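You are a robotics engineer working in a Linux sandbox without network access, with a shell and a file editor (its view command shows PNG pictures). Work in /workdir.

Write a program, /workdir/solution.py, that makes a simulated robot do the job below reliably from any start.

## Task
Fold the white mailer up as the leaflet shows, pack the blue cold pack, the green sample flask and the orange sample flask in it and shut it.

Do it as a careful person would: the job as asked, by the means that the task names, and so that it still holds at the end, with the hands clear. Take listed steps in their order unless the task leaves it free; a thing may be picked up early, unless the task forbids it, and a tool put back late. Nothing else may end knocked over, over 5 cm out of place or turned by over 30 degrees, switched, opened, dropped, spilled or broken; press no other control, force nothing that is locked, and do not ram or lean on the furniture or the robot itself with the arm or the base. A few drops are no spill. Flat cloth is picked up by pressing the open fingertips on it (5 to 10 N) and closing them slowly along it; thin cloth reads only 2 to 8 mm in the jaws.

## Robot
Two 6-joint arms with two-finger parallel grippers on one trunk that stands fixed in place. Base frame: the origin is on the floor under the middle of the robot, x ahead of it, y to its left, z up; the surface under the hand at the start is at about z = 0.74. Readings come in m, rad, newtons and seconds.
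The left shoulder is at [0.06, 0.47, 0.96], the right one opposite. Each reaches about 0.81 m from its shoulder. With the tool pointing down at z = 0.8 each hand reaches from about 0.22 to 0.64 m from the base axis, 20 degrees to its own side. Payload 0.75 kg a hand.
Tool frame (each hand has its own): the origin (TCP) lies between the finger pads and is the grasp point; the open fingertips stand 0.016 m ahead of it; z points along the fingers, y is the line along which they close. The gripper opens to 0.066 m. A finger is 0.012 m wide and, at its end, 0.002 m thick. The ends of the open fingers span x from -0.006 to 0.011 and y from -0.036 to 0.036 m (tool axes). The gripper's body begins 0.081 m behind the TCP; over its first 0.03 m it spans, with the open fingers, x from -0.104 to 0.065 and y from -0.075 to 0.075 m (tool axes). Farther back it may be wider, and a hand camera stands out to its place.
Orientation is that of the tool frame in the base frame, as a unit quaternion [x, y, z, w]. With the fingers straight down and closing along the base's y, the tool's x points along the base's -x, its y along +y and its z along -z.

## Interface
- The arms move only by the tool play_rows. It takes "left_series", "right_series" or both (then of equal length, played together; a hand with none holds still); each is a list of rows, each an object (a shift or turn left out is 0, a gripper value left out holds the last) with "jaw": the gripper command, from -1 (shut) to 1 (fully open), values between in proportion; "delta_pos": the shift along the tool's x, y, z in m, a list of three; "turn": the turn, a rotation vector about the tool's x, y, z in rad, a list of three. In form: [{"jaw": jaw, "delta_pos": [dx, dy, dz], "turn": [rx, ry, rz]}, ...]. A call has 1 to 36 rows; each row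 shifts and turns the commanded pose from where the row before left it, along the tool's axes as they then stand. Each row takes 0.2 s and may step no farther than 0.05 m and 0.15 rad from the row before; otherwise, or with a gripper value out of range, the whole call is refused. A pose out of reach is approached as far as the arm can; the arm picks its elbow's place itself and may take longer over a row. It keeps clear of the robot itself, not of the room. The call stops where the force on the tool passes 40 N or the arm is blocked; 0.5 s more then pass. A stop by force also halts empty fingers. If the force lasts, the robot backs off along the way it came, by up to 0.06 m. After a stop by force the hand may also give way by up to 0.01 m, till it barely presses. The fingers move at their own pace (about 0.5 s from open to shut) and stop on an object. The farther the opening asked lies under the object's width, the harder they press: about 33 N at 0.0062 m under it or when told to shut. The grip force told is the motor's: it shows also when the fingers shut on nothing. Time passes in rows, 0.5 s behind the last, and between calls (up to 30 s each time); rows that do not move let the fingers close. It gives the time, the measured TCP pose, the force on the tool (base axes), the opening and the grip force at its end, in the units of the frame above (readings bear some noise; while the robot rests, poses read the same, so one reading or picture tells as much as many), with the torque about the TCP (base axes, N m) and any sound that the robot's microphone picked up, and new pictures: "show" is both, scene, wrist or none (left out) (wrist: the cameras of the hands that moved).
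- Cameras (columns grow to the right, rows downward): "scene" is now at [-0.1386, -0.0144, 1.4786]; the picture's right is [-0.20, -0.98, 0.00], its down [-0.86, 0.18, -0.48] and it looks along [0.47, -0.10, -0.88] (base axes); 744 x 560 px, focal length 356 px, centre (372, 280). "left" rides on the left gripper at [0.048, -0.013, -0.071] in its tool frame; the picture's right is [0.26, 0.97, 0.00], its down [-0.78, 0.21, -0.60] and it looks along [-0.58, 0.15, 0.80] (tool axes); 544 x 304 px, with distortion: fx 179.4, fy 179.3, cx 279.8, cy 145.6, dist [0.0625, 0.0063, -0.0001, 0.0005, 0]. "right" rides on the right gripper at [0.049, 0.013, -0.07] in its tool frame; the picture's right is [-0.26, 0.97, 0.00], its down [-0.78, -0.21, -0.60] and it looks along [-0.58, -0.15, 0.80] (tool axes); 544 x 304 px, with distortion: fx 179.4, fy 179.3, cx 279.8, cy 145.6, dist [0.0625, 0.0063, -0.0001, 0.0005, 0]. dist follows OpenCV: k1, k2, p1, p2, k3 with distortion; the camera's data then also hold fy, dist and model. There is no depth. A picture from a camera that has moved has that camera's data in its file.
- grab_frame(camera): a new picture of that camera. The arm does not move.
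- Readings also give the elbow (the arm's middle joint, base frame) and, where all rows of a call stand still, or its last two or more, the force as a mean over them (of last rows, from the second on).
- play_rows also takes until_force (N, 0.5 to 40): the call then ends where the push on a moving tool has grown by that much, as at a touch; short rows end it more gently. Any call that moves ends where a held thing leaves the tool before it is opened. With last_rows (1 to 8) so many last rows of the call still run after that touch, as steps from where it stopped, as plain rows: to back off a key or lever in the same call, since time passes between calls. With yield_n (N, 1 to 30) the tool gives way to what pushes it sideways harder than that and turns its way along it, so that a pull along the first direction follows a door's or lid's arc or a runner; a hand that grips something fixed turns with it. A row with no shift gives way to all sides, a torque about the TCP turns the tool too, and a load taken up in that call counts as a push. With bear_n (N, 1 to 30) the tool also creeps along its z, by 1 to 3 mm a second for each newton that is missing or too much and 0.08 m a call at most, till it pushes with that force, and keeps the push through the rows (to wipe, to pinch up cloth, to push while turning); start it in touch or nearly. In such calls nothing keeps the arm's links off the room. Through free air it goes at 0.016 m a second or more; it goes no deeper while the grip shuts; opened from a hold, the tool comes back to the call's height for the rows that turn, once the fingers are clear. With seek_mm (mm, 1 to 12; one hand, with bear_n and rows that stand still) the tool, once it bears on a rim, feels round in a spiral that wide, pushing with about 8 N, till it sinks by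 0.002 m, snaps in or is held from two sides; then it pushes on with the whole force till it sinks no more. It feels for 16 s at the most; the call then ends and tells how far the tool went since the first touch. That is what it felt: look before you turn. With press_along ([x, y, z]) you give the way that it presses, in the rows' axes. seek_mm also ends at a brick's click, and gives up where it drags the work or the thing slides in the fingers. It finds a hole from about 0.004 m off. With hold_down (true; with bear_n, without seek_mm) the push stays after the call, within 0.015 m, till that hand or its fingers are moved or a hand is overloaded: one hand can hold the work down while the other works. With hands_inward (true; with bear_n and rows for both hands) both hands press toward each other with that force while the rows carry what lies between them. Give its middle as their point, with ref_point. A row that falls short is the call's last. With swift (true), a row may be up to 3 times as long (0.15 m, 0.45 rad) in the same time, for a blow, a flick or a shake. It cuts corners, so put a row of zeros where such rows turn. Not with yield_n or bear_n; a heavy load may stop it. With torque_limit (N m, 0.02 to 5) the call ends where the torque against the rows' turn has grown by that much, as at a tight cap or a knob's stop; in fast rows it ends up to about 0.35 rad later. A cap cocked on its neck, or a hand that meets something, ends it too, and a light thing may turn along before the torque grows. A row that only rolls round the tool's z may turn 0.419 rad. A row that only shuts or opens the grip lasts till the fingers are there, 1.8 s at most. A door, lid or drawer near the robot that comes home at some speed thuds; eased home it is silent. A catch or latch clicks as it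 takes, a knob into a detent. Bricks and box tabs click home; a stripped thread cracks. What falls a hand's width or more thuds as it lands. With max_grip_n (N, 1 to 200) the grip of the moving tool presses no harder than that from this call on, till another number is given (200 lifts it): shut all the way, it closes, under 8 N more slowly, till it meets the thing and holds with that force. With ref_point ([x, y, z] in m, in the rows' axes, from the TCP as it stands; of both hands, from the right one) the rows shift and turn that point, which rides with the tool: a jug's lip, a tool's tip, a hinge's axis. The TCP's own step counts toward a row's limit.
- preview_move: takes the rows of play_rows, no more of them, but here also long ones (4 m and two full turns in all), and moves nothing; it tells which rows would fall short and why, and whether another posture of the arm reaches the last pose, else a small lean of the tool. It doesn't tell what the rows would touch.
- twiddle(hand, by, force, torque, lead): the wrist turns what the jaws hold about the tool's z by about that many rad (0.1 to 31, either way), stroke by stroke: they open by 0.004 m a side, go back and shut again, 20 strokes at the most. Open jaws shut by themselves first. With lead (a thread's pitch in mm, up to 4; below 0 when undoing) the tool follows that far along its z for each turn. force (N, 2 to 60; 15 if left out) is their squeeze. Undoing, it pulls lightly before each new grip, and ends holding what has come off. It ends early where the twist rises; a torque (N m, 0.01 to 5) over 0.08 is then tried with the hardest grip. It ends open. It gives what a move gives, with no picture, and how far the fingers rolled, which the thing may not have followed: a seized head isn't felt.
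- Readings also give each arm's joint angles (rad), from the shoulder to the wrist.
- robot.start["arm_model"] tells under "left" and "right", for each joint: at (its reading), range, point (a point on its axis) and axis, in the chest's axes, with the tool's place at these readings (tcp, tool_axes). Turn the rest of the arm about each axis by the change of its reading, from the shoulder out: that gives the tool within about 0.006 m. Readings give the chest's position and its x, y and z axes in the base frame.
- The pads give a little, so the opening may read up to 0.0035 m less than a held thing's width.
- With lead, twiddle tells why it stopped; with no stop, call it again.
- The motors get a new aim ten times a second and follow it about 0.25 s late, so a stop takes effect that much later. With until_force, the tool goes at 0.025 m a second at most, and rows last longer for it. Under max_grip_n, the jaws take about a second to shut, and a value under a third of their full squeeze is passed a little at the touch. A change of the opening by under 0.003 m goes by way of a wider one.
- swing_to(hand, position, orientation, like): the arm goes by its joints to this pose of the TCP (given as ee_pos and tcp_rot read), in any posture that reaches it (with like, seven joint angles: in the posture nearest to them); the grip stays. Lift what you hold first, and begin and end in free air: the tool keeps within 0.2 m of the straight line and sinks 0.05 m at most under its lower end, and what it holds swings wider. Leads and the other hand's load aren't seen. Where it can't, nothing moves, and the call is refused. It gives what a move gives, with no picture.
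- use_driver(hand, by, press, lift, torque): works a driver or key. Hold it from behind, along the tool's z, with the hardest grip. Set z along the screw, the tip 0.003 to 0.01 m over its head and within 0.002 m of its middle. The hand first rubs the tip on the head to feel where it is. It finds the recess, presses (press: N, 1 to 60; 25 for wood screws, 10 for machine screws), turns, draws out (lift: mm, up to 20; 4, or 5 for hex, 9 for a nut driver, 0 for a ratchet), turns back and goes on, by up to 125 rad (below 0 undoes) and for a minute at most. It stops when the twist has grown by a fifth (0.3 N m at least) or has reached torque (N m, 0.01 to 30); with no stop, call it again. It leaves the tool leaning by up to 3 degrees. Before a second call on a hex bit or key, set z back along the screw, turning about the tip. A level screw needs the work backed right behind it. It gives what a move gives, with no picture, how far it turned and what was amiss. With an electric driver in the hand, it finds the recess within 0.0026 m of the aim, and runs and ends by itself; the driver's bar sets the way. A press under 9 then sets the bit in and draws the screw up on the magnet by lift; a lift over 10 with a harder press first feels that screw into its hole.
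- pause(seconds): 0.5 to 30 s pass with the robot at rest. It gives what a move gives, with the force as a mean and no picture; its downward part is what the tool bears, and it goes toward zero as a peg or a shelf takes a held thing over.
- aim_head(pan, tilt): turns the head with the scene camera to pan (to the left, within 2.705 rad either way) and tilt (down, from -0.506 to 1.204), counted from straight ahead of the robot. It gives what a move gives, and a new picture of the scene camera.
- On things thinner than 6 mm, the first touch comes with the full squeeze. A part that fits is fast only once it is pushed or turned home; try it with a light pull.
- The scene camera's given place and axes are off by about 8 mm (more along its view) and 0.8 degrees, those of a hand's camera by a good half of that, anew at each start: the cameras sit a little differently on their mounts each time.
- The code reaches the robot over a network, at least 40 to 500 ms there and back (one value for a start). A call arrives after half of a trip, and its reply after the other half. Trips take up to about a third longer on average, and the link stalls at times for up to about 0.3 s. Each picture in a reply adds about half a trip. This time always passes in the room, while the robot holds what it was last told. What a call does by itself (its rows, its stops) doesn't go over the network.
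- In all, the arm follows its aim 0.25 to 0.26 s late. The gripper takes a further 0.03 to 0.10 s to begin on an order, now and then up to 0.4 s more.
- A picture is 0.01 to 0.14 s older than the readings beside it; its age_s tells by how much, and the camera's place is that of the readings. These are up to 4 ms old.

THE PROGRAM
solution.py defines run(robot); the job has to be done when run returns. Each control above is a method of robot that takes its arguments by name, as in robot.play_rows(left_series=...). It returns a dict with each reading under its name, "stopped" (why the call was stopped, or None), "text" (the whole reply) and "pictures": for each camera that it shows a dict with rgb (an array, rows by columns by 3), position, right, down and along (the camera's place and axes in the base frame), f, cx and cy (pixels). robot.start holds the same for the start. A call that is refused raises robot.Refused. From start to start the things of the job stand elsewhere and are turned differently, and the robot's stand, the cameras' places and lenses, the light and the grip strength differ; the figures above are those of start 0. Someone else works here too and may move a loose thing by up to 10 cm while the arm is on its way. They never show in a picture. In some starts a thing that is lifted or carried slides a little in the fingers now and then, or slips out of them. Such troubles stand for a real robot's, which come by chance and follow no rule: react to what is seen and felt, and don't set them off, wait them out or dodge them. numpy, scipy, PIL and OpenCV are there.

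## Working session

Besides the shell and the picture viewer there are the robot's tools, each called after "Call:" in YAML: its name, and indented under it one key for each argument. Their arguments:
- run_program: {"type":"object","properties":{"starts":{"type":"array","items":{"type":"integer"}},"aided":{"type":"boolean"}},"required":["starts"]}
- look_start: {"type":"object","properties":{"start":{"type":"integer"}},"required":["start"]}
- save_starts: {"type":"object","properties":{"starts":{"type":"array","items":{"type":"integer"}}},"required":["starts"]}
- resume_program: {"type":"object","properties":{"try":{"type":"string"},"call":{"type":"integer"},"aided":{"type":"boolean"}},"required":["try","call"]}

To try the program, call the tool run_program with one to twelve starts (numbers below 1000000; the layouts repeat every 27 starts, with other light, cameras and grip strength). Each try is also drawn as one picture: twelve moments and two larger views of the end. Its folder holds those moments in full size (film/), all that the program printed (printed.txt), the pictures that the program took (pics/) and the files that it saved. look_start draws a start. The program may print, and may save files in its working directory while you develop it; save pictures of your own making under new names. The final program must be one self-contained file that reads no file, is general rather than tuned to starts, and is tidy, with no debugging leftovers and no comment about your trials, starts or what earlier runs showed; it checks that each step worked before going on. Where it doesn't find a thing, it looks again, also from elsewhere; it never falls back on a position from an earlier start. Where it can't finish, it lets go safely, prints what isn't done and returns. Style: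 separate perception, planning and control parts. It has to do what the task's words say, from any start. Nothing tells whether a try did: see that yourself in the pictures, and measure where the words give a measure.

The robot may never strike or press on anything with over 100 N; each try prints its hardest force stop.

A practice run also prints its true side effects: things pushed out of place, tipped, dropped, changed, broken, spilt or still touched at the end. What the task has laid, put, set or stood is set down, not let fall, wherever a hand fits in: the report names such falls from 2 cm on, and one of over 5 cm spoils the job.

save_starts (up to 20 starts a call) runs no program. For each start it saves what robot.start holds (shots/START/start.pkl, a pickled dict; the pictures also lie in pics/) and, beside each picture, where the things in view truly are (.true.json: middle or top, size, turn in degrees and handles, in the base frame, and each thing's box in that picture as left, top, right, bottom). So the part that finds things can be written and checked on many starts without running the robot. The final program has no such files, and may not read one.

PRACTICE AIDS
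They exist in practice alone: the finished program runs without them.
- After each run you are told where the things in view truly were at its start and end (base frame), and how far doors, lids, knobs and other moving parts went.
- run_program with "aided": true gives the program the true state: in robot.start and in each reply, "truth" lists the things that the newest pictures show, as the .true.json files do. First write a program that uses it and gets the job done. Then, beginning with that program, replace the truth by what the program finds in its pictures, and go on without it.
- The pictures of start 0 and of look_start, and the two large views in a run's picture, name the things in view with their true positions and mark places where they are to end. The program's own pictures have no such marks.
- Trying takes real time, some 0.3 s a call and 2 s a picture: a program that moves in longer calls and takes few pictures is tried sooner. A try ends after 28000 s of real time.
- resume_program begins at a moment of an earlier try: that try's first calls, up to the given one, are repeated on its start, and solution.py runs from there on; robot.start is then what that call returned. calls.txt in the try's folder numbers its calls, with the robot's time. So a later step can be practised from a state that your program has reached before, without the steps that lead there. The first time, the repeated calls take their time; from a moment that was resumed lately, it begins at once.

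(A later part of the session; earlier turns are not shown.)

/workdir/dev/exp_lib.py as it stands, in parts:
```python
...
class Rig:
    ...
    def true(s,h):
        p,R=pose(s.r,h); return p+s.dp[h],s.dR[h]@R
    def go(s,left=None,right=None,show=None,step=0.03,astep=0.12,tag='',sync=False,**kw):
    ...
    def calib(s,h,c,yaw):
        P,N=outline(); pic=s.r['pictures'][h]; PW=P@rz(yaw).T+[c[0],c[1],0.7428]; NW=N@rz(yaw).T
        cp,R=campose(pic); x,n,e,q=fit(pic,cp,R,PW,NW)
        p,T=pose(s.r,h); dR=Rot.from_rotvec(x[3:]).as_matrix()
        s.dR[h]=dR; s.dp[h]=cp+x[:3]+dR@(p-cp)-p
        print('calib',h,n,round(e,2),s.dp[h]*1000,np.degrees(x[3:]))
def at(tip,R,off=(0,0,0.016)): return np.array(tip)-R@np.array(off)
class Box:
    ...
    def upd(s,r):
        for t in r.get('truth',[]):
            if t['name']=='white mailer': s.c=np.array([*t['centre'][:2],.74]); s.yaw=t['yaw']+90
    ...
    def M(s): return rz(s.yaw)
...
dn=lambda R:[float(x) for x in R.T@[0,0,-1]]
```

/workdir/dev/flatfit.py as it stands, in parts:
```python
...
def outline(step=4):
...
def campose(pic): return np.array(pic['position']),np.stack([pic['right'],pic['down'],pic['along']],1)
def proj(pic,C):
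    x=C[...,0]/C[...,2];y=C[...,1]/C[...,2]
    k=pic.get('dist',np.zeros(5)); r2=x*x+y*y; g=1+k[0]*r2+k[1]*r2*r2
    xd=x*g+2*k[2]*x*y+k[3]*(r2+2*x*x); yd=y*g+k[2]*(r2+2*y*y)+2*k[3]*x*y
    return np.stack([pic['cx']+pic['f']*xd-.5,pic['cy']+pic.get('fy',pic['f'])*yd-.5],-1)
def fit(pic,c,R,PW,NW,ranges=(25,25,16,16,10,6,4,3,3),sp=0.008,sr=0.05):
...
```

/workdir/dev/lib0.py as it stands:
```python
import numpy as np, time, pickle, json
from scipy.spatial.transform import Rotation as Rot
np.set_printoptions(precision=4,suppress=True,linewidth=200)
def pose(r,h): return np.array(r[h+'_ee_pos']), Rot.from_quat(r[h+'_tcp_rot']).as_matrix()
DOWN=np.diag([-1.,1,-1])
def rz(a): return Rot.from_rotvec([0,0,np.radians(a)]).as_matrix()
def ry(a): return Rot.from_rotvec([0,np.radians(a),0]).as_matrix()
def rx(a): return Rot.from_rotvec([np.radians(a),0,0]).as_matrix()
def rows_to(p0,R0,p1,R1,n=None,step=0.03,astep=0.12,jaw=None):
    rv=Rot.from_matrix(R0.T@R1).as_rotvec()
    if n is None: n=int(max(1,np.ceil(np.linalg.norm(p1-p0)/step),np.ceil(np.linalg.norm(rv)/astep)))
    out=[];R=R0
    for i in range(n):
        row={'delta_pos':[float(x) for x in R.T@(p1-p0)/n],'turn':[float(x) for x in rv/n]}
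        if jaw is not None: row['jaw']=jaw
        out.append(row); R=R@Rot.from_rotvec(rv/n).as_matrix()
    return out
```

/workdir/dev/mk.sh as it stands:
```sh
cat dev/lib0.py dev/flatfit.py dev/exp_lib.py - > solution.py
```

```bash
cd /workdir
sh dev/mk.sh <<'E'
def run(robot):
    import os; var=int(os.getcwd().split('start')[-1])//27
    tilt=[10,25,10][var]; depth=[0.005,0.005,0.0][var]
    g=Rig(robot); W=Box(robot.start)
    g.go(left=([0.33,0.1,0.95],rz(-50)@DOWN),right=([0.33,-0.3,0.9],ry(20)@DOWN),show='wrist')
    g.calib('right',W.c,W.yaw); g.calib('left',W.c,W.yaw)
    RL=rz(-72)@ry(-30)@DOWN
    R=W.M@rx(tilt)@DOWN   # fingers lean, pointing towards +y
    off=(0.002,-0.035,0.016)
    tip=lambda v,z,j=1: (at(W(0,v,z),R,off),R,j)
    g.go(right=tip(-0.262,0.05),left=(at(W(0.01,0.06,0.04),RL),RL,-1))
    g.go(left=(at(W(0.01,0.06,0.008),RL),RL,-1))
    g.go(left=[(at(W(0.01,0.06,0.008),RL),RL,-1)]*8,bear_n=10,press_along=dn(RL),hold_down=True,tag='hold',sync=True,show='wrist')
    W.upd(g.r)
    g.go(right=tip(-0.266,0.004))
    g.go(right=[tip(-0.266,0.004)]*6,bear_n=2,press_along=dn(R),tag='bear')
    g.go(right=tip(-0.251+depth,0.004),step=0.002,bear_n=2,press_along=dn(R),show='wrist',tag='push')
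    way=[tip(-0.171-0.08*np.cos(a)+depth,0.006+0.08*np.sin(a)) for a in np.radians([12,25,38,50])]
    g.go(right=way,step=0.05,show='wrist',tag='lift')
    g.go(right=tip(-0.29,0.07),show='wrist',tag='away')
    g.go(right=tip(-0.29,0.07),show='wrist',tag='away')
E
```

```text
(no output)
```

Call:
run_program:
  starts: [6,33,60]
  aided: true

```text
start 6: the program ran to its end; ended at 20 s after 10 calls; force stops 0; side effects: sample box is still touched; picture: runs/011_start6/film.png
truly, at the start (base frame, m): white mailer middle [0.263, -0.204, 0.741], turned -91.0 degrees; blue cold pack middle [0.353, 0.103, 0.748], turned -2.0 degrees; white mailer inside top [0.267, -0.204, 0.743], turned -91.0 degrees; green sample flask middle [0.52, 0.022, 0.749], turned -88.0 degrees; orange sample flask middle [0.414, -0.417, 0.749], turned -76.0 degrees; white mailer right lid wing middle [0.451, -0.318, 0.741], turned to 0.0 degrees (shut 90.0, open 0.0); white mailer left inner wall middle [0.268, 0.008, 0.741], turned to 0.0 degrees (shut 90.0, open 0.0); white mailer left back ear middle [0.36, -0.089, 0.741], turned to 0.0 degrees (shut 90.0, open 0.0); white mailer left wall top middle [0.267, -0.032, 0.741], turned to 0.0 degrees (shut 90.0, open 0.0); white mailer right back ear middle [0.355, -0.322, 0.741], turned to 0.0 degrees (shut 90.0, open 0.0); white mailer left outer wall middle [0.266, -0.073, 0.741], turned to -0.0 degrees (shut 90.0, open 0.0); white mailer left lid wing middle [0.456, -0.098, 0.741], turned to 0.0 degrees (shut 90.0, open 0.0); white mailer lid middle [0.454, -0.208, 0.741], turned to -0.0 degrees (shut 90.0, open 0.0); white mailer right wall top middle [0.259, -0.375, 0.741], turned to 0.0 degrees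 (shut 90.0, open 0.0); white mailer right inner wall middle [0.258, -0.416, 0.741], turned to 0.0 degrees (shut 90.0, open 0.0); white mailer right outer wall middle [0.26, -0.335, 0.741], turned to -0.0 degrees (shut 90.0, open 0.0)
truly, at the end (base frame, m): white mailer middle [0.265, -0.209, 0.741], turned -92.0 degrees; blue cold pack middle [0.353, 0.103, 0.748], turned -2.0 degrees; white mailer inside top [0.269, -0.209, 0.743], turned -92.0 degrees; green sample flask middle [0.52, 0.022, 0.749], turned -88.0 degrees; orange sample flask middle [0.414, -0.417, 0.749], turned -76.0 degrees; white mailer left outer wall middle [0.27, -0.078, 0.741], turned to 0.0 degrees (shut 90.0, open 0.0); white mailer right inner wall middle [0.257, -0.42, 0.75], turned to 13.1 degrees (shut 90.0, open 0.0); white mailer left back ear middle [0.364, -0.097, 0.742], turned to 0.0 degrees (shut 90.0, open 0.0); white mailer left wall top middle [0.271, -0.038, 0.742], turned to 0.0 degrees (shut 90.0, open 0.0); white mailer back wall middle [0.361, -0.213, 0.741], turned to 0.0 degrees (shut 90.0, open 0.0); white mailer right wall top middle [0.258, -0.381, 0.742], turned to -0.3 degrees (shut 90.0, open 0.0); white mailer front wall middle [0.169, -0.206, 0.742], turned to 0.1 degrees (shut 90.0, open 0.0); white mailer left inner wall middle [0.273, 0.003, 0.742], turned to -0.0 degrees (shut 90.0, open 0.0); white mailer right outer wall middle [0.26, -0.34, 0.742], turned to 0.0 degrees (shut 90.0, open 0.0); white mailer right back ear middle [0.355, -0.329, 0.742], turned to 0.0 degrees (shut 90.0, open 0.0); white mailer left lid wing middle [0.46, -0.107, 0.742], turned to 0.0 degrees (shut 90.0, open 0.0)
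truly, parts that move: white mailer right lid wing turns from 90 (shut) to 0 (open) degrees: 0 at the start, 0 to 0 on the way, 0 at the end; white mailer left inner wall turns from 90 (shut) to 0 (open) degrees: 0 at the start, 0 to 0 on the way, -0 at the end; white mailer left back ear turns from 90 (shut) to 0 (open) degrees: 0 at the start, 0 to 0 on the way, 0 at the end; white mailer left wall top turns from 90 (shut) to 0 (open) degrees: 0 at the start, 0 to 0 on the way, 0 at the end; white mailer right back ear turns from 90 (shut) to 0 (open) degrees: 0 at the start, 0 to 0 on the way, 0 at the end; white mailer left outer wall turns from 90 (shut) to 0 (open) degrees: -0 at the start, -0 to -0 on the way, 0 at the end; white mailer left lid wing turns from 90 (shut) to 0 (open) degrees: 0 at the start, 0 to 0 on the way, 0 at the end; white mailer lid turns from 90 (shut) to 0 (open) degrees: -0 at the start, -0 to -0 on the way, -0 at the end
#1  l [0.3298 0.0985 0.9464] err [-0.2 -1.5 -3.6] [0.3 0.4 0.1] F [6.9, -10.8, -0.6] w 0.0658 r [ 0.3345 -0.301   0.9041] err [ 4.5 -1.   4.1] [ 0.1 -0.9 -0. ] F [1.9, -0.2, 4.2] w 0.0662  base [0.263, -0.204, 0.741] yaw -1 tilt 0 |
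calib right 160 0.26 [-2.9816 -2.3772  0.767 ] [-2.3207 -1.4182  4.8787]
calib left 232 0.17 [-0.3574 -4.7124  0.0729] [-0.9844  1.3671  3.5208]
#2  l [ 0.2729 -0.133   0.7967] err [1.4 3.6 2.8] [ 0.5 -0.   0.3] F [-3.9, 11.6, 3.3] w 0.0001 r [ 0.2654 -0.4319  0.8134] err [4.4 2.4 1.5] [ 0.3 -0.3  0.1] F [7.9, 2.0, -2.8] w 0.0662  
#3  l [ 0.273  -0.1334  0.7645] err [1.5 3.2 2.6] [ 0.5 -0.2  0. ] F [-4.7, 10.1, 4.3] w 0.0001  
#4 hold l [ 0.2755 -0.1407  0.7591] err [ 4.  -4.1 -2.8] [-1.4 -0.6 -0.1] F [-3.5, 12.5, 12.0] w 0.0001 SYNC  base [0.265, -0.21, 0.741] yaw -1 tilt 0 |
#5  r [ 0.2693 -0.4409  0.7699] err [6.4 3.4 4. ] [ 0.4 -1.   0.4] F [1.9, 1.8, 3.9] w 0.0662  
#6 bear r [ 0.2688 -0.4413  0.7669] err [5.9 3.  1. ] [ 0.4 -0.9  0.3] F [1.8, 0.6, 4.7] w 0.0662  
#7 push r [ 0.271  -0.4336  0.7638] err [ 7.8 -9.3 -2.1] [-0.1 -1.2 -1.7] F [1.5, -16.0, 3.3] w 0.0662  base [0.266, -0.211, 0.741] yaw -1 tilt 0 |
#8 lift r [ 0.265  -0.4005  0.8246] err [ 1.3 -4.7 -4.6] [-0.  -0.3 -0.6] F [-1.0, -6.3, -1.6] w 0.0662  base [0.265, -0.209, 0.741] yaw -2 tilt 0 | Rt=15 Ri=38
#9 away r [ 0.2628 -0.4638  0.8274] err [ 0.3  4.5 -4.5] [ 0.6 -0.1 -0.2] F [2.6, 0.0, -4.2] w 0.0662  base [0.265, -0.209, 0.741] yaw -2 tilt 0 | Ri=13
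#10 away r [ 0.2627 -0.4639  0.8275] err [ 0.2  4.4 -4.4] [ 0.6 -0.  -0.1] F [1.6, 1.5, -5.3] w 0.0662  base [0.265, -0.209, 0.741] yaw -2 tilt 0 | Ri=13

start 33: the program ran to its end; ended at 18 s after 10 calls; force stops 0; side effects: sample box is still touched; picture: runs/011_start33/film.png
truly, at the start (base frame, m): white mailer middle [0.263, -0.204, 0.741], turned -91.0 degrees; blue cold pack middle [0.353, 0.103, 0.748], turned -2.0 degrees; white mailer inside top [0.267, -0.204, 0.743], turned -91.0 degrees; green sample flask middle [0.52, 0.022, 0.749], turned -88.0 degrees; orange sample flask middle [0.414, -0.417, 0.749], turned -76.0 degrees; white mailer left inner wall middle [0.268, 0.008, 0.741], turned to 0.0 degrees (shut 90.0, open 0.0); white mailer left wall top middle [0.267, -0.032, 0.741], turned to 0.0 degrees (shut 90.0, open 0.0); white mailer right back ear middle [0.355, -0.322, 0.741], turned to 0.0 degrees (shut 90.0, open 0.0); white mailer left outer wall middle [0.266, -0.073, 0.741], turned to -0.0 degrees (shut 90.0, open 0.0); white mailer right lid wing middle [0.451, -0.318, 0.741], turned to 0.0 degrees (shut 90.0, open 0.0); white mailer left back ear middle [0.36, -0.089, 0.741], turned to 0.0 degrees (shut 90.0, open 0.0); white mailer right outer wall middle [0.26, -0.335, 0.741], turned to -0.0 degrees (shut 90.0, open 0.0); white mailer right wall top middle [0.259, -0.375, 0.741], turned to 0.0 degrees (shut 90.0, open 0.0); white mailer right inner wall middle [0.258, -0.416, 0.741], turned to 0.0 degrees (shut 90.0, open 0.0); white mailer back wall middle [0.359, -0.206, 0.741], turned to -0.0 degrees (shut 90.0, open 0.0); white mailer lid middle [0.454, -0.208, 0.741], turned to -0.0 degrees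 (shut 90.0, open 0.0)
truly, at the end (base frame, m): white mailer middle [0.266, -0.212, 0.741], turned -91.0 degrees; blue cold pack middle [0.353, 0.103, 0.748], turned -2.0 degrees; white mailer inside top [0.27, -0.212, 0.743], turned -91.0 degrees; green sample flask middle [0.52, 0.022, 0.749], turned -88.0 degrees; orange sample flask middle [0.414, -0.417, 0.749], turned -76.0 degrees; white mailer left outer wall middle [0.269, -0.081, 0.741], turned to 0.0 degrees (shut 90.0, open 0.0); white mailer left back ear middle [0.363, -0.097, 0.742], turned to 0.0 degrees (shut 90.0, open 0.0); white mailer back wall middle [0.362, -0.214, 0.741], turned to 0.0 degrees (shut 90.0, open 0.0); white mailer right inner wall middle [0.261, -0.424, 0.742], turned to -0.0 degrees (shut 90.0, open 0.0); white mailer left wall top middle [0.269, -0.04, 0.742], turned to -0.0 degrees (shut 90.0, open 0.0); white mailer right wall top middle [0.262, -0.384, 0.742], turned to -0.0 degrees (shut 90.0, open 0.0); white mailer front wall middle [0.169, -0.21, 0.742], turned to 0.0 degrees (shut 90.0, open 0.0); white mailer left inner wall middle [0.27, 0.0, 0.742], turned to -0.0 degrees (shut 90.0, open 0.0); white mailer right outer wall middle [0.263, -0.343, 0.742], turned to 0.0 degrees (shut 90.0, open 0.0); white mailer left lid wing middle [0.459, -0.106, 0.742], turned to 0.0 degrees (shut 90.0, open 0.0); white mailer lid middle [0.457, -0.216, 0.742], turned to -0.0 degrees (shut 90.0, open 0.0)
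truly, parts that move: white mailer left inner wall turns from 90 (shut) to 0 (open) degrees: 0 at the start, 0 to 0 on the way, -0 at the end; white mailer left wall top turns from 90 (shut) to 0 (open) degrees: 0 at the start, 0 to 0 on the way, -0 at the end; white mailer right back ear turns from 90 (shut) to 0 (open) degrees: 0 at the start, 0 to 0 on the way, 0 at the end; white mailer left outer wall turns from 90 (shut) to 0 (open) degrees: -0 at the start, -0 to -0 on the way, 0 at the end; white mailer right lid wing turns from 90 (shut) to 0 (open) degrees: 0 at the start, 0 to 0 on the way, 0 at the end; white mailer left back ear turns from 90 (shut) to 0 (open) degrees: 0 at the start, 0 to 0 on the way, 0 at the end; white mailer right outer wall turns from 90 (shut) to 0 (open) degrees: -0 at the start, -0 to -0 on the way, 0 at the end; white mailer right wall top turns from 90 (shut) to 0 (open) degrees: 0 at the start, 0 to 0 on the way, -0 at the end
#1  l [0.329  0.0991 0.9453] err [-1.  -0.9 -4.7] [0.3 0.4 0.2] F [6.0, -9.0, -0.2] w 0.0661 r [ 0.3341 -0.3001  0.9046] err [ 4.1 -0.1  4.6] [ 0.2 -1.1 -0.6] F [2.1, 0.2, 3.8] w 0.0661  base [0.263, -0.204, 0.741] yaw -1 tilt 0 |
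calib right 154 0.3 [ 7.0713 -2.0875 -7.2735] [-2.4235 -1.5002  4.9014]
calib left 199 0.19 [-9.0103  3.6264  5.2797] [-1.3054  1.2761  3.4536]
#2  l [ 0.2729 -0.1331  0.7962] err [1.3 3.5 2.3] [0.5 0.2 0.4] F [-4.9, 12.9, 2.2] w 0.0001 r [ 0.2654 -0.4388  0.8213] err [4.5 2.3 2. ] [ 0.4 -0.8  0.2] F [2.1, 1.4, 4.0] w 0.0661  
#3  l [ 0.2736 -0.134   0.7644] err [2.  2.6 2.5] [0.3 0.1 0.4] F [-4.6, 11.3, 3.6] w 0.0001  
#4 hold l [ 0.2763 -0.1418  0.7642] err [ 4.7 -5.2  2.3] [-1.4 -0.5  0.3] F [-3.5, 11.6, 13.1] w 0.0001 SYNC  base [0.265, -0.211, 0.741] yaw -1 tilt 0 |
#5  r [ 0.2658 -0.4479  0.775 ] err [3.  4.2 1.7] [ 0.6 -0.4  0.3] F [-1.4, 1.3, 3.5] w 0.0661  
#6 bear r [ 0.2658 -0.4483  0.7718] err [ 3.   3.8 -1.5] [ 0.6 -0.3 -0.2] F [-2.7, 1.4, 5.0] w 0.0661  
#7 push r [ 0.2706 -0.4317  0.7687] err [ 7.4  0.4 -4.6] [ 0.5 -0.9 -0.6] F [2.6, -1.5, 4.3] w 0.0661  base [0.266, -0.212, 0.741] yaw -1 tilt 0 |
#8 lift r [ 0.2642 -0.4027  0.8276] err [ 0.5  0.8 -8.9] [ 0.6  0.2 -0.3] F [-0.4, -1.4, -5.3] w 0.0661  base [0.266, -0.212, 0.741] yaw -1 tilt 0 |
#9 away r [ 0.2626 -0.4712  0.8328] err [ 0.2  4.8 -6.5] [ 0.8 -0.2 -0.4] F [-5.1, 3.7, 1.8] w 0.0661  base [0.266, -0.212, 0.741] yaw -1 tilt 0 |
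#10 away r [ 0.2624 -0.4712  0.8325] err [-0.   4.8 -6.8] [ 0.8  0.  -0.1] F [-3.6, 3.7, 1.6] w 0.0661  base [0.266, -0.212, 0.741] yaw -1 tilt 0 |

start 60: the program ran to its end; ended at 18 s after 10 calls; force stops 0; side effects: sample box is still touched; picture: runs/011_start60/film.png
truly, at the start (base frame, m): white mailer middle [0.263, -0.204, 0.741], turned -91.0 degrees; blue cold pack middle [0.353, 0.103, 0.748], turned -2.0 degrees; white mailer inside top [0.267, -0.204, 0.743], turned -91.0 degrees; green sample flask middle [0.52, 0.022, 0.749], turned -88.0 degrees; orange sample flask middle [0.414, -0.417, 0.749], turned -76.0 degrees; white mailer right back ear middle [0.355, -0.322, 0.741], turned to 0.0 degrees (shut 90.0, open 0.0); white mailer left inner wall middle [0.268, 0.008, 0.741], turned to 0.0 degrees (shut 90.0, open 0.0); white mailer right lid wing middle [0.451, -0.318, 0.741], turned to 0.0 degrees (shut 90.0, open 0.0); white mailer left wall top middle [0.267, -0.032, 0.741], turned to 0.0 degrees (shut 90.0, open 0.0); white mailer left back ear middle [0.36, -0.089, 0.741], turned to 0.0 degrees (shut 90.0, open 0.0); white mailer right outer wall middle [0.26, -0.335, 0.741], turned to -0.0 degrees (shut 90.0, open 0.0); white mailer right wall top middle [0.259, -0.375, 0.741], turned to 0.0 degrees (shut 90.0, open 0.0); white mailer left outer wall middle [0.266, -0.073, 0.741], turned to -0.0 degrees (shut 90.0, open 0.0); white mailer right inner wall middle [0.258, -0.416, 0.741], turned to 0.0 degrees (shut 90.0, open 0.0); white mailer back wall middle [0.359, -0.206, 0.741], turned to -0.0 degrees (shut 90.0, open 0.0); white mailer left lid wing middle [0.456, -0.098, 0.741], turned to 0.0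 degrees (shut 90.0, open 0.0)
truly, at the end (base frame, m): white mailer middle [0.266, -0.212, 0.741], turned -91.0 degrees; blue cold pack middle [0.353, 0.103, 0.748], turned -2.0 degrees; white mailer inside top [0.27, -0.212, 0.743], turned -91.0 degrees; green sample flask middle [0.52, 0.022, 0.749], turned -88.0 degrees; orange sample flask middle [0.414, -0.417, 0.749], turned -76.0 degrees; white mailer left outer wall middle [0.269, -0.081, 0.741], turned to 0.0 degrees (shut 90.0, open 0.0); white mailer left back ear middle [0.364, -0.098, 0.742], turned to 0.0 degrees (shut 90.0, open 0.0); white mailer right inner wall middle [0.261, -0.424, 0.742], turned to -0.0 degrees (shut 90.0, open 0.0); white mailer left wall top middle [0.27, -0.04, 0.742], turned to -0.0 degrees (shut 90.0, open 0.0); white mailer back wall middle [0.362, -0.214, 0.741], turned to 0.0 degrees (shut 90.0, open 0.0); white mailer right wall top middle [0.262, -0.384, 0.742], turned to -0.0 degrees (shut 90.0, open 0.0); white mailer front wall middle [0.17, -0.21, 0.742], turned to 0.0 degrees (shut 90.0, open 0.0); white mailer left inner wall middle [0.271, 0.0, 0.742], turned to -0.0 degrees (shut 90.0, open 0.0); white mailer right outer wall middle [0.263, -0.343, 0.742], turned to 0.0 degrees (shut 90.0, open 0.0); white mailer left lid wing middle [0.459, -0.106, 0.742], turned to 0.0 degrees (shut 90.0, open 0.0); white mailer right front ear middle [0.168, -0.326, 0.742], turned to 0.0 degrees (shut 90.0, open 0.0)
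truly, parts that move: white mailer right back ear turns from 90 (shut) to 0 (open) degrees: 0 at the start, 0 to 0 on the way, 0 at the end; white mailer left inner wall turns from 90 (shut) to 0 (open) degrees: 0 at the start, 0 to 0 on the way, -0 at the end; white mailer right lid wing turns from 90 (shut) to 0 (open) degrees: 0 at the start, 0 to 0 on the way, 0 at the end; white mailer left wall top turns from 90 (shut) to 0 (open) degrees: 0 at the start, 0 to 0 on the way, -0 at the end; white mailer left back ear turns from 90 (shut) to 0 (open) degrees: 0 at the start, 0 to 0 on the way, 0 at the end; white mailer right outer wall turns from 90 (shut) to 0 (open) degrees: -0 at the start, -0 to -0 on the way, 0 at the end; white mailer right wall top turns from 90 (shut) to 0 (open) degrees: 0 at the start, 0 to 0 on the way, -0 at the end; white mailer left outer wall turns from 90 (shut) to 0 (open) degrees: -0 at the start, -0 to -0 on the way, 0 at the end
#1  l [0.329  0.0986 0.9462] err [-1.  -1.4 -3.8] [0.1 0.3 0.1] F [6.4, -10.6, 0.6] w 0.0662 r [ 0.3323 -0.2991  0.9026] err [2.3 0.9 2.6] [ 0.2 -0.8 -0.2] F [-2.3, -2.2, 1.6] w 0.0658  base [0.263, -0.204, 0.741] yaw -1 tilt 0 |
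calib right 162 0.29 [ 0.2301 -0.3375 -2.2613] [-2.4092 -1.4214  5.017 ]
calib left 195 0.16 [-6.6514 -1.3067  6.2374] [-1.5039  1.3365  2.7569]
#2  l [ 0.2734 -0.1325  0.795 ] err [1.9 4.1 1.2] [ 0.4 -0.1  0.1] F [-5.1, 11.8, 2.3] w 0.0 r [ 0.2635 -0.4313  0.8134] err [2.5 3.  1.6] [ 0.5 -0.1 -0.1] F [7.1, 0.9, -2.7] w 0.0658  
#3  l [ 0.2743 -0.1346  0.7655] err [2.8 2.  3.7] [ 0.1 -0.3  0.2] F [-5.4, 14.1, 6.3] w 0.0  
#4 hold l [ 0.2767 -0.1414  0.765 ] err [ 5.2 -4.8  3.2] [-1.4 -0.9  0.2] F [-4.5, 11.9, 13.2] w 0.0 SYNC  base [0.265, -0.211, 0.741] yaw -1 tilt 0 |
#5  r [ 0.2686 -0.4421  0.7712] err [5.7 3.2 5.4] [ 0.4 -0.9  0. ] F [3.8, 0.6, 2.9] w 0.0658  
#6 bear r [ 0.2685 -0.4422  0.7684] err [5.6 3.1 2.6] [ 0.5 -0.9 -0.2] F [2.7, 1.3, 4.1] w 0.0658  
#7 push r [ 0.2686 -0.4294  0.7655] err [ 5.5  0.9 -0.3] [ 0.4 -1.  -0.1] F [1.6, -1.8, 3.0] w 0.0658  base [0.266, -0.211, 0.741] yaw -1 tilt 0 |
#8 lift r [ 0.2602 -0.4022  0.8234] err [-3.4 -0.5 -5.7] [ 0.3  0.5 -0.4] F [-1.9, -1.8, -6.7] w 0.0658  base [0.266, -0.212, 0.741] yaw -1 tilt 0 |
#9 away r [ 0.258  -0.4655  0.8271] err [-4.5  3.8 -4.7] [ 0.7  0.5 -0.5] F [-0.6, 1.4, -5.7] w 0.0658  base [0.266, -0.212, 0.741] yaw -1 tilt 0 |
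#10 away r [ 0.2584 -0.4657  0.8274] err [-4.1  3.6 -4.4] [ 0.7  0.5 -0.3] F [-2.4, 3.2, -4.3] w 0.0658  base [0.266, -0.212, 0.741] yaw -1 tilt 0 |
```

```bash
cd /workdir
python3 -c "import mujoco" ; pip list 2>/dev/null | head -40; which gcc cc g++; python3 - <<'E'
import pickle,numpy as np,cv2
from PIL import Image
log=pickle.load(open('/workdir/runs/005_start6/log.pkl','rb'))
ims=[]
for i in (8,5):
    im=log[i]['pictures']['right']['rgb']; print(log[i]['right_grip_width'])
    im=(255*(im/255.)**0.5).astype('u1'); x0,x1=120,500
    im=cv2.resize(im[70:304,x0:x1],None,fx=3,fy=3,interpolation=cv2.INTER_CUBIC)
    for x in range(x0,x1,20): cv2.line(im,((x-x0)*3,0),((x-x0)*3,8),(255,0,0)); cv2.putText(im,str(x),((x-x0)*3,20),0,.4,(255,0,0))
    for y in range(80,304,20): cv2.line(im,(0,(y-70)*3),(8,(y-70)*3),(255,0,0)); cv2.putText(im,str(y),(10,(y-70)*3+4),0,.4,(255,0,0))
    ims.append(im)
Image.fromarray(np.vstack(ims)).save('/workdir/tmp/a.png')
E
```

```text
0.0655
0.0331which: no gcc in (/usr/local/sbin:/usr/local/bin:/usr/sbin:/usr/bin:/sbin:/bin)
which: no cc in (/usr/local/sbin:/usr/local/bin:/usr/sbin:/usr/bin:/sbin:/bin)
which: no g++ in (/usr/local/sbin:/usr/local/bin:/usr/sbin:/usr/bin:/sbin:/bin)
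```

View /workdir/tmp/a.png

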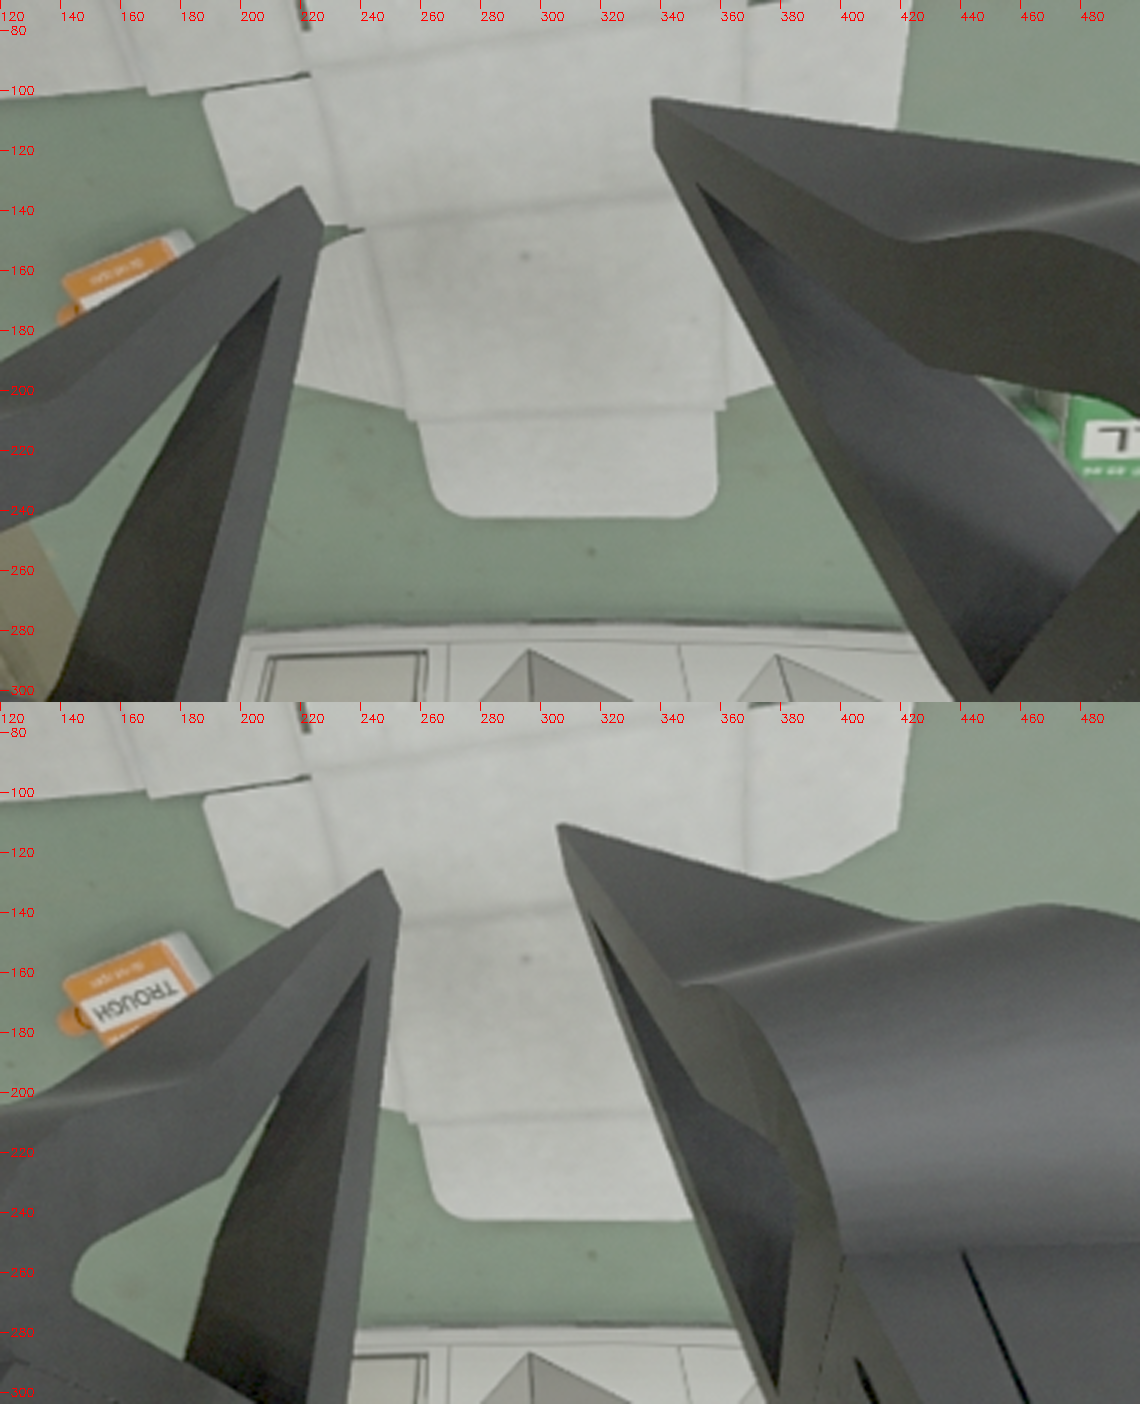

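```bash
cd /workdir; python3 -c "import mujoco; print(mujoco.__version__)"; cat > dev/fingfit.py <<'E'
import numpy as np, cv2
from scipy import ndimage
from scipy.spatial.transform import Rotation as Rot
# finger corners (x, y beyond the pad, z): outer +x edge D-A, tip A2-B, inner -x edge B-C
FING=dict(D=[0.020,0.020,-0.025],A=[0.008,0.002,0.016],A2=[0.008,0,0.016],B=[-0.003,0,0.016],C=[-0.022,0,-0.035])
def finger_pts(F,width):
    P=[];T=[];S=[]
    for s in (1,-1):
        for a,b,n in (('D','A',14),('A2','B',6),('B','C',14)):
            a=np.array(F[a],float);b=np.array(F[b],float)
            for t in np.linspace(.08 if n>6 else .2,.94 if n>6 else .8,n):
                P.append((a+t*(b-a)+[0,width/2,0])*[1,s,1]); T.append((b-a)*[1,s,1]/np.linalg.norm(b-a)); S.append(s)
    return np.array(P),np.array(T),np.array(S)
def cam_in_tool(r,h):
    p,T=pose(r,h); c,R=campose(r['pictures'][h]); return T.T@(c-p),T.T@R
def fproj(pic,c,R,x,P): return proj(pic,(P-c-x[:3])@(Rot.from_rotvec(x[3:]).as_matrix()@R))
def fnormals(pic,c,R,x,P,T,S):
    q=fproj(pic,c,R,x,P); t=fproj(pic,c,R,x,P+1e-3*T)-q; t/=np.linalg.norm(t,axis=1,keepdims=True)
    return q,np.stack([-t[:,1],t[:,0]],1)*S[:,None]
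def samp(G,q): return ndimage.map_coordinates(G,[q[...,1],q[...,0]],order=1,mode='nearest')
def fcoarse(pic,c,R,P,T,S):
    G=np.log(cv2.GaussianBlur(pic['rgb'][...,1].astype('f4'),(0,0),1.5)+15)
    q,n=fnormals(pic,c,R,np.zeros(6),P,T,S)
    g=np.arange(-0.016,0.0161,0.0016); X=np.stack(np.meshgrid(g,g,g),-1).reshape(-1,3)
    Q=proj(pic,(P[None]-c-X[:,None])@R)
    sc=np.minimum(samp(G,Q+3*n)-samp(G,Q-3*n),0.5).mean(1)-0.01*(X**2).sum(1)/0.005**2/3
    return np.r_[X[np.argmax(sc)],0,0,0]
def fedges(pic,c,R,x,P,T,S,rg):
    G=cv2.GaussianBlur(pic['rgb'][...,1].astype('f4'),(0,0),.7)
    q,n=fnormals(pic,c,R,x,P,T,S); s=np.arange(-rg-1,rg+1.1,.5); b=samp(G,q[:,None]+s[None,:,None]*n[:,None])
    g=b[:,4:]-b[:,:-4]; ss=s[2:-2]; k=np.clip(np.argmax(g,1),1,len(ss)-2); i=np.arange(len(k))
    den=g[i,k-1]-2*g[i,k]+g[i,k+1]
    d=ss[k]+np.clip(.25*(g[i,k-1]-g[i,k+1])/np.where(den<0,den,-1e9),-.5,.5)
    return q+d[:,None]*n,n,(g[i,k]>15)&(q[:,1]<300)&(q[:,0]>3)&(q[:,0]<540)
E
cat > tmp/t2.py <<'E'
import pickle,sys
for f in ('lib0','flatfit','fingfit'): exec(open(f'dev/{f}.py').read())
from scipy.optimize import least_squares
from PIL import Image
log=pickle.load(open('runs/005_start6/log.pkl','rb'))
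obs=[(log[i],'right',0) for i in (1,3,4,5,6,8)]
k=1
for s in range(27):
    d=pickle.load(open(f'shots/{s}/start.pkl','rb'))
    for h in ('left','right'): obs.append((d,h,k)); k+=1
names=['D','A','A2','B','C']
def mk(f): return dict(D=[f[0],f[1],-0.025],A=[f[2],f[3],f[4]],A2=[f[2],f[5],f[4]],B=[f[6],f[7],f[8]],C=[f[9],f[10],-0.035])
f0=np.array([.02,.02,.008,.002,.016,0,-.003,0,.016,-.022,0]); f=f0.copy(); X=np.zeros((k,6))
cams=[cam_in_tool(r,h) for r,h,j in obs]
print(np.array([np.r_[c[0]] for c in cams[4:12]]))
for it,rg in enumerate((8,6,4,3,2)):
    E=[]
    for (r,h,j),(c,R) in zip(obs,cams):
        w=r[h+'_grip_width']; w=0.066 if w>.065 else w; PTS=finger_pts(mk(f),w); pic=r['pictures'][h]
        if it<2 and (j or w==.066): X[j]=fcoarse(pic,c,R,*PTS)
        E.append(fedges(pic,c,R,X[j],*PTS,rg)+(w,))
    def res(z):
        F=mk(z[:11]); XX=z[11:].reshape(-1,6); out=[]; cache={}
        for (r,h,j),(c,R),(t,n,ok,w) in zip(obs,cams,E):
            if w not in cache: cache[w]=finger_pts(F,w)[0]
            out.append((((fproj(r['pictures'][h],c,R,XX[j],cache[w])-t)*n).sum(1)*ok)/.5)
        return np.concatenate(out+[(XX/([.004]*3+[.005]*3)).ravel(),(z[:11]-f0)/.005])
    from scipy.sparse import lil_matrix
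    m=68; Sp=lil_matrix((len(obs)*m+6*k+11,11+6*k))
    for i,(r,h,j) in enumerate(obs): Sp[i*m:i*m+m,:11]=1; Sp[i*m:i*m+m,11+6*j:17+6*j]=1
    for i in range(6*k): Sp[len(obs)*m+i,11+i]=1
    for i in range(11): Sp[len(obs)*m+6*k+i,i]=1
    z=least_squares(res,np.r_[f,X.ravel()],jac_sparsity=Sp,loss='soft_l1',x_scale=1e-3,max_nfev=25)
    f=z.x[:11];X=z.x[11:].reshape(-1,6); print(f*1000,np.median(abs(z.fun[:len(obs)*m]))*.5)
print(mk(f.round(4).tolist())); print('mean',X.mean(0)*1000,'sd',X.std(0)*1000); print(X[0]*1000,X[13:15]*1000)
print([round(float(np.percentile(abs(z.fun[i*m:i*m+m]),80)*.5),1) for i in range(len(obs))])
E
python3 tmp/t2.py
```

```text
3.10.0
[[ 0.0477  0.0129 -0.0695]
 [ 0.0473  0.013  -0.0697]
 [ 0.0478 -0.0125 -0.071 ]
 [ 0.0485  0.0132 -0.0693]
 [ 0.048  -0.0123 -0.0709]
 [ 0.0477  0.0129 -0.07  ]
 [ 0.0481 -0.0126 -0.0704]
 [ 0.0477  0.0127 -0.07  ]]
[ 17.1016  18.6521   9.0398   1.9944  15.1604  -0.3908  -1.2354   0.721   15.027  -19.3375   5.0099] 0.15671876359131642
[ 17.3174  20.3598   8.7642   2.6516  16.5555   0.0919  -0.8819   0.0623  16.7367 -19.371    5.1383] 0.09423690965232612
[ 17.4309  20.4023   8.7919   2.4358  16.9214   0.144   -0.9382   0.0839  16.8505 -19.3099   5.1167] 0.08119772916632681
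[ 17.4211  20.4707   8.7797   2.4337  17.003    0.1677  -0.9256   0.0816  16.8948 -19.4013   5.1664] 0.07578648421228257
[ 17.4279  20.4709   8.7785   2.4241  17.0309   0.1725  -0.9268   0.085   16.9037 -19.3824   5.1577] 0.07275437237631918
{'D': [0.0174, 0.0205, -0.025], 'A': [0.0088, 0.0024, 0.017], 'A2': [0.0088, 0.0002, 0.017], 'B': [-0.0009, 0.0001, 0.0169], 'C': [-0.0194, 0.0052, -0.035]}
mean [-0.0974 -0.0167 -0.1316  0.8979 -0.1879  0.9104] sd [4.3136 2.7042 4.1584 3.5875 4.0792 4.8647]
[ 6.2062  1.9297 -1.9553  1.0203  3.5299  8.8506] [[-2.8564 -1.3116  0.5506 -1.6157  0.6849 -4.4439]
 [ 5.8204  1.6394 -1.6886  0.6872 -0.2614  8.6186]]
[0.4, 0.6, 0.4, 0.3, 0.3, 0.9, 0.2, 0.1, 0.2, 0.2, 0.2, 0.1, 0.1, 0.1, 0.2, 0.1, 0.1, 0.1, 0.1, 0.1, 0.2, 0.4, 0.1, 0.1, 0.2, 0.2, 0.2, 0.2, 0.2, 0.1, 0.2, 0.1, 0.1, 0.1, 0.1, 0.2, 0.1, 0.1, 0.1, 0.1, 0.1, 0.2, 0.2, 0.1, 0.2, 0.1, 0.2, 0.2, 0.1, 0.1, 0.2, 0.1, 0.3, 0.1, 0.1, 0.2, 0.2, 0.2, 0.3, 0.2]
```

```bash
cd /workdir; cat >> dev/fingfit.py <<'E'
FING={'D': [0.0174, 0.0205, -0.025], 'A': [0.0088, 0.0024, 0.017], 'A2': [0.0088, 0.0001, 0.017], 'B': [-0.0009, 0.0001, 0.0169], 'C': [-0.0194, 0.0052, -0.035]}
def mount(r,h):
    """true camera pose in the tool frame"""
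    pic=r['pictures'][h]; c,R=cam_in_tool(r,h); w=r[h+'_grip_width']; PTS=finger_pts(FING,0.066 if w>.065 else w)
    x=fcoarse(pic,c,R,*PTS); Pm=np.diag([1/.005**2]*3+[1/.005**2]*3)
    for rg in (6,4,3,2):
        t,n,ok=fedges(pic,c,R,x,*PTS,rg)
        for _ in range(3):
            q=fproj(pic,c,R,x,PTS[0]); e=((t-q)*n).sum(1)
            J=np.stack([((fproj(pic,c,R,x+1e-5*np.eye(6)[j],PTS[0])-q)*n).sum(1)/1e-5 for j in range(6)],1)
            sc=rg/5; w=ok/(1+(e/sc)**2)/sc**2
            x=x+np.linalg.solve(J.T@(w[:,None]*J)+Pm,J.T@(w*e)-Pm@x)
    return c+x[:3],Rot.from_rotvec(x[3:]).as_matrix()@R
def true_pose(r,h,mt,c,yaw,dR0=np.eye(3)):
    P,N=outline(); pic=r['pictures'][h]; PW=P@rz(yaw).T+[c[0],c[1],0.7428]; NW=N@rz(yaw).T
    p,T=pose(r,h); T=dR0@T; cp,R=p+T@mt[0],T@mt[1]
    x,n,e,q=fit(pic,cp,R,PW,NW); R=Rot.from_rotvec(x[3:]).as_matrix()@R; Tt=R@mt[1].T
    return cp+x[:3]-Tt@mt[0],Tt,n,e
E
cat > tmp/t3.py <<'E'
import pickle,sys,json
for f in ('lib0','flatfit','fingfit'): exec(open(f'dev/{f}.py').read())
np.set_printoptions(precision=1)
for s in range(27):
    d=pickle.load(open(f'shots/{s}/start.pkl','rb')); m=json.load(open(f'shots/{s}/pics/000_scene.true.json'))['things'][0]
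    o=f'{s:2d}'
    for h in ('left','right'):
        p,T,n,e=true_pose(d,h,mount(d,h),m['centre'],m['yaw']+90); q,Q=pose(d,h)
        o+=f' | {n:3d} {e:.2f} {(p-q)*1000} {np.degrees(Rot.from_matrix(T@Q.T).as_rotvec())}'
    print(o)
log=pickle.load(open('runs/005_start6/log.pkl','rb')); mt=mount(log[1],'right')
for r in log:
    if 'right' in r['pictures']:
        p,T,n,e=true_pose(r,'right',mt,[.263,-.204],-1); q,Q=pose(r,'right'); print(f'{n:3d} {e:.2f} {(p-q)*1000} {np.degrees(Rot.from_matrix(T@Q.T).as_rotvec())}')
E
python3 tmp/t3.py
```

```text
 0 | 116 0.30 [ 2.2  2.3 -1.7] [ 0.7  0.6 -0.7] |  84 0.35 [-3.1  1.4  1.9] [2.4 0.9 2.4]
 1 |  61 0.46 [ 4.8  0.9 -0.4] [ 1.  -0.6  1.2] | 170 0.31 [-0.2 -1.2  0.7] [-0.5  1.7 -1.7]
 2 |  77 0.18 [ 9.2  0.7 -4.2] [ 0.8 -2.1  4.6] | 137 0.32 [-0.5  0.5 -0.1] [ 0.7 -0.5  0.3]
 3 | 128 0.30 [ 5.8  0.6 -3.6] [ 2.5 -2.6 -1.1] | 120 0.32 [ 0.2 -1.6  0.3] [-0.2  1.5  3.2]
 4 | 103 0.39 [1.3 3.6 2.2] [-1.   2.2  0.9] | 217 0.24 [-0.6  2.3 -0.3] [ 2.3 -0.3 -0. ]
 5 | 152 0.25 [-1.6 -2.7 -0.1] [-1.4  1.1  3.5] | 193 0.26 [ 0.5 -5.1 -1.7] [-1.   0.6 -2.7]
 6 |  99 0.35 [-2.2  0.8  2. ] [-0.9  1.3  1.7] |  82 0.36 [ 1.8 -0.3  0.3] [-3.7 -0.9  4.1]
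 7 |  70 0.22 [4.3 2.6 1.2] [ 3.3 -0.9 -1.2] | 106 0.36 [1.  0.7 2. ] [ 1.7 -0.6  1.4]
 8 |  66 0.19 [-4.   2.8  0.9] [-1.   1.6  0.2] | 225 0.19 [-1.1 -0.8 -0.8] [ 1.   0.3 -1.9]
 9 | 175 0.20 [-1.9 -6.5 -1.4] [-0.6 -1.5 -1.9] | 100 0.18 [ 0.9 -4.1  0.4] [-1.1  0.7  0.4]
10 | 123 0.23 [ 0.6 -3.6 -0.1] [-0.5 -1.3  1.7] | 124 0.35 [ 2.9 -2.4  0.6] [ 2.1  0.7 -3.7]
11 | 146 0.21 [5.4 1.5 2. ] [ 2.7 -1.6 -1.4] |  69 0.40 [-1.1  1.4 -0.1] [1.1 0.9 2.6]
12 |  93 0.16 [ 1.2 -2.9  1. ] [-1.1 -1.3 -0.8] | 175 0.27 [-1.9  0.9  0.3] [ 4.1  3.2 -1. ]
13 | 107 0.31 [-0.5 -5.  -2.1] [-0.3 -1.7  0.9] | 101 0.33 [ 0.1  0.5 -2.7] [ 0.4 -2.  -3.4]
14 | 143 0.30 [ 4.2  5.8 -0.2] [ 1.5 -0.4  1.6] | 122 0.41 [-0.8 -0.6 -0.3] [0.9 2.6 4.2]
15 |  77 0.58 [2.4 7.8 0.5] [1.1 0.8 2.5] | 180 0.27 [-0.6 -2.5 -1.5] [-0.8  1.5  0.9]
16 | 157 0.23 [-3.8 -7.3  2.4] [-2.9  0.2  4.2] | 177 0.32 [-2.9  1.7 -1. ] [ 3.   0.1 -2.4]
17 | 141 0.27 [-4.3 -4.   2.2] [-1.9 -0.2  3.1] | 118 0.36 [2.2 2.2 1.5] [1.2 0.5 4.3]
18 | 182 0.27 [-1.  -6.4  0.2] [-1.6 -0.6  4.1] | 194 0.21 [-1.1 -2.4 -1.4] [1.4 0.7 0.2]
19 |  96 0.48 [5.6 1.2 0.9] [ 1.2 -0.9  1.5] | 113 0.23 [-1.1 -2.3 -2.2] [ 0.1  1.  -1.1]
20 | 116 0.26 [1.9 3.5 0.8] [ 0.8  0.6 -1.8] | 114 0.46 [ 0.1 -2.2 -0.2] [-0.9  0.3  0.3]
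21 |  85 0.16 [ 2.4 13.7  0.2] [2.4 2.  0.8] | 174 0.28 [ 1.8 -0.6 -1. ] [-0.1 -0.2  1.8]
22 | 119 0.36 [ 4.9  4.1 -1.5] [ 2.5 -0.9 -4.5] | 154 0.17 [ 3.8 -5.3  0.1] [-3.6  0.9  5.3]
23 | 130 0.26 [ 5.7 -1.7 -1.1] [ 1.5 -2.2 -1.4] | 163 0.22 [ 0.7  1.4 -0.6] [ 0.6 -0.5 -1.1]
24 | 129 0.35 [0.6 0.4 0.6] [ 0.7 -1.   2.9] |  90 0.18 [-0.7 -0.4 -0.1] [-0.9  0.  -1.7]
25 |  95 0.18 [ 8.7  4.5 -5.6] [ 3.2 -1.5  0.5] | 126 0.31 [-1.8  1.9  0.5] [4.5 1.3 0.5]
26 |  79 0.21 [ 0.5 -1.8  0.4] [-0.7  0.7  0.8] | 195 0.25 [ 2.4 -1.5 -1. ] [-0.9 -1.   0.8]
187 0.32 [ 3.2 -3.4 -5.4] [-1.5 -1.9  4.6]
189 0.21 [ 3.5 -2.4 -2.8] [-1.7 -2.   6. ]
194 0.17 [ 2.5 -2.5 -3.9] [-2. -2.  5.]
178 0.17 [ 2.7 -2.5 -3.7] [-1.9 -2.   5. ]
158 0.21 [ 2.7 -2.3 -3.8] [-2.  -1.9  5. ]
141 0.28 [ 2.6 -1.7 -3.8] [-2. -2.  5.]
142 0.38 [ 2.7 -3.2 -3.3] [-1.8 -1.9  5. ]
191 0.15 [ 2.7 -2.  -3.8] [-2.  -1.9  5. ]
153 0.20 [ 2.2  1.6 -1.4] [-2.4 -2.3  5.4]
177 0.26 [6.  2.  0.2] [-1.6 -1.8  5.5]
150 0.15 [ 3.8  2.2 -0.9] [-1.6 -2.3  5. ]
170 0.21 [6.7 2.  0.4] [-1.8 -1.5  5.8]
```

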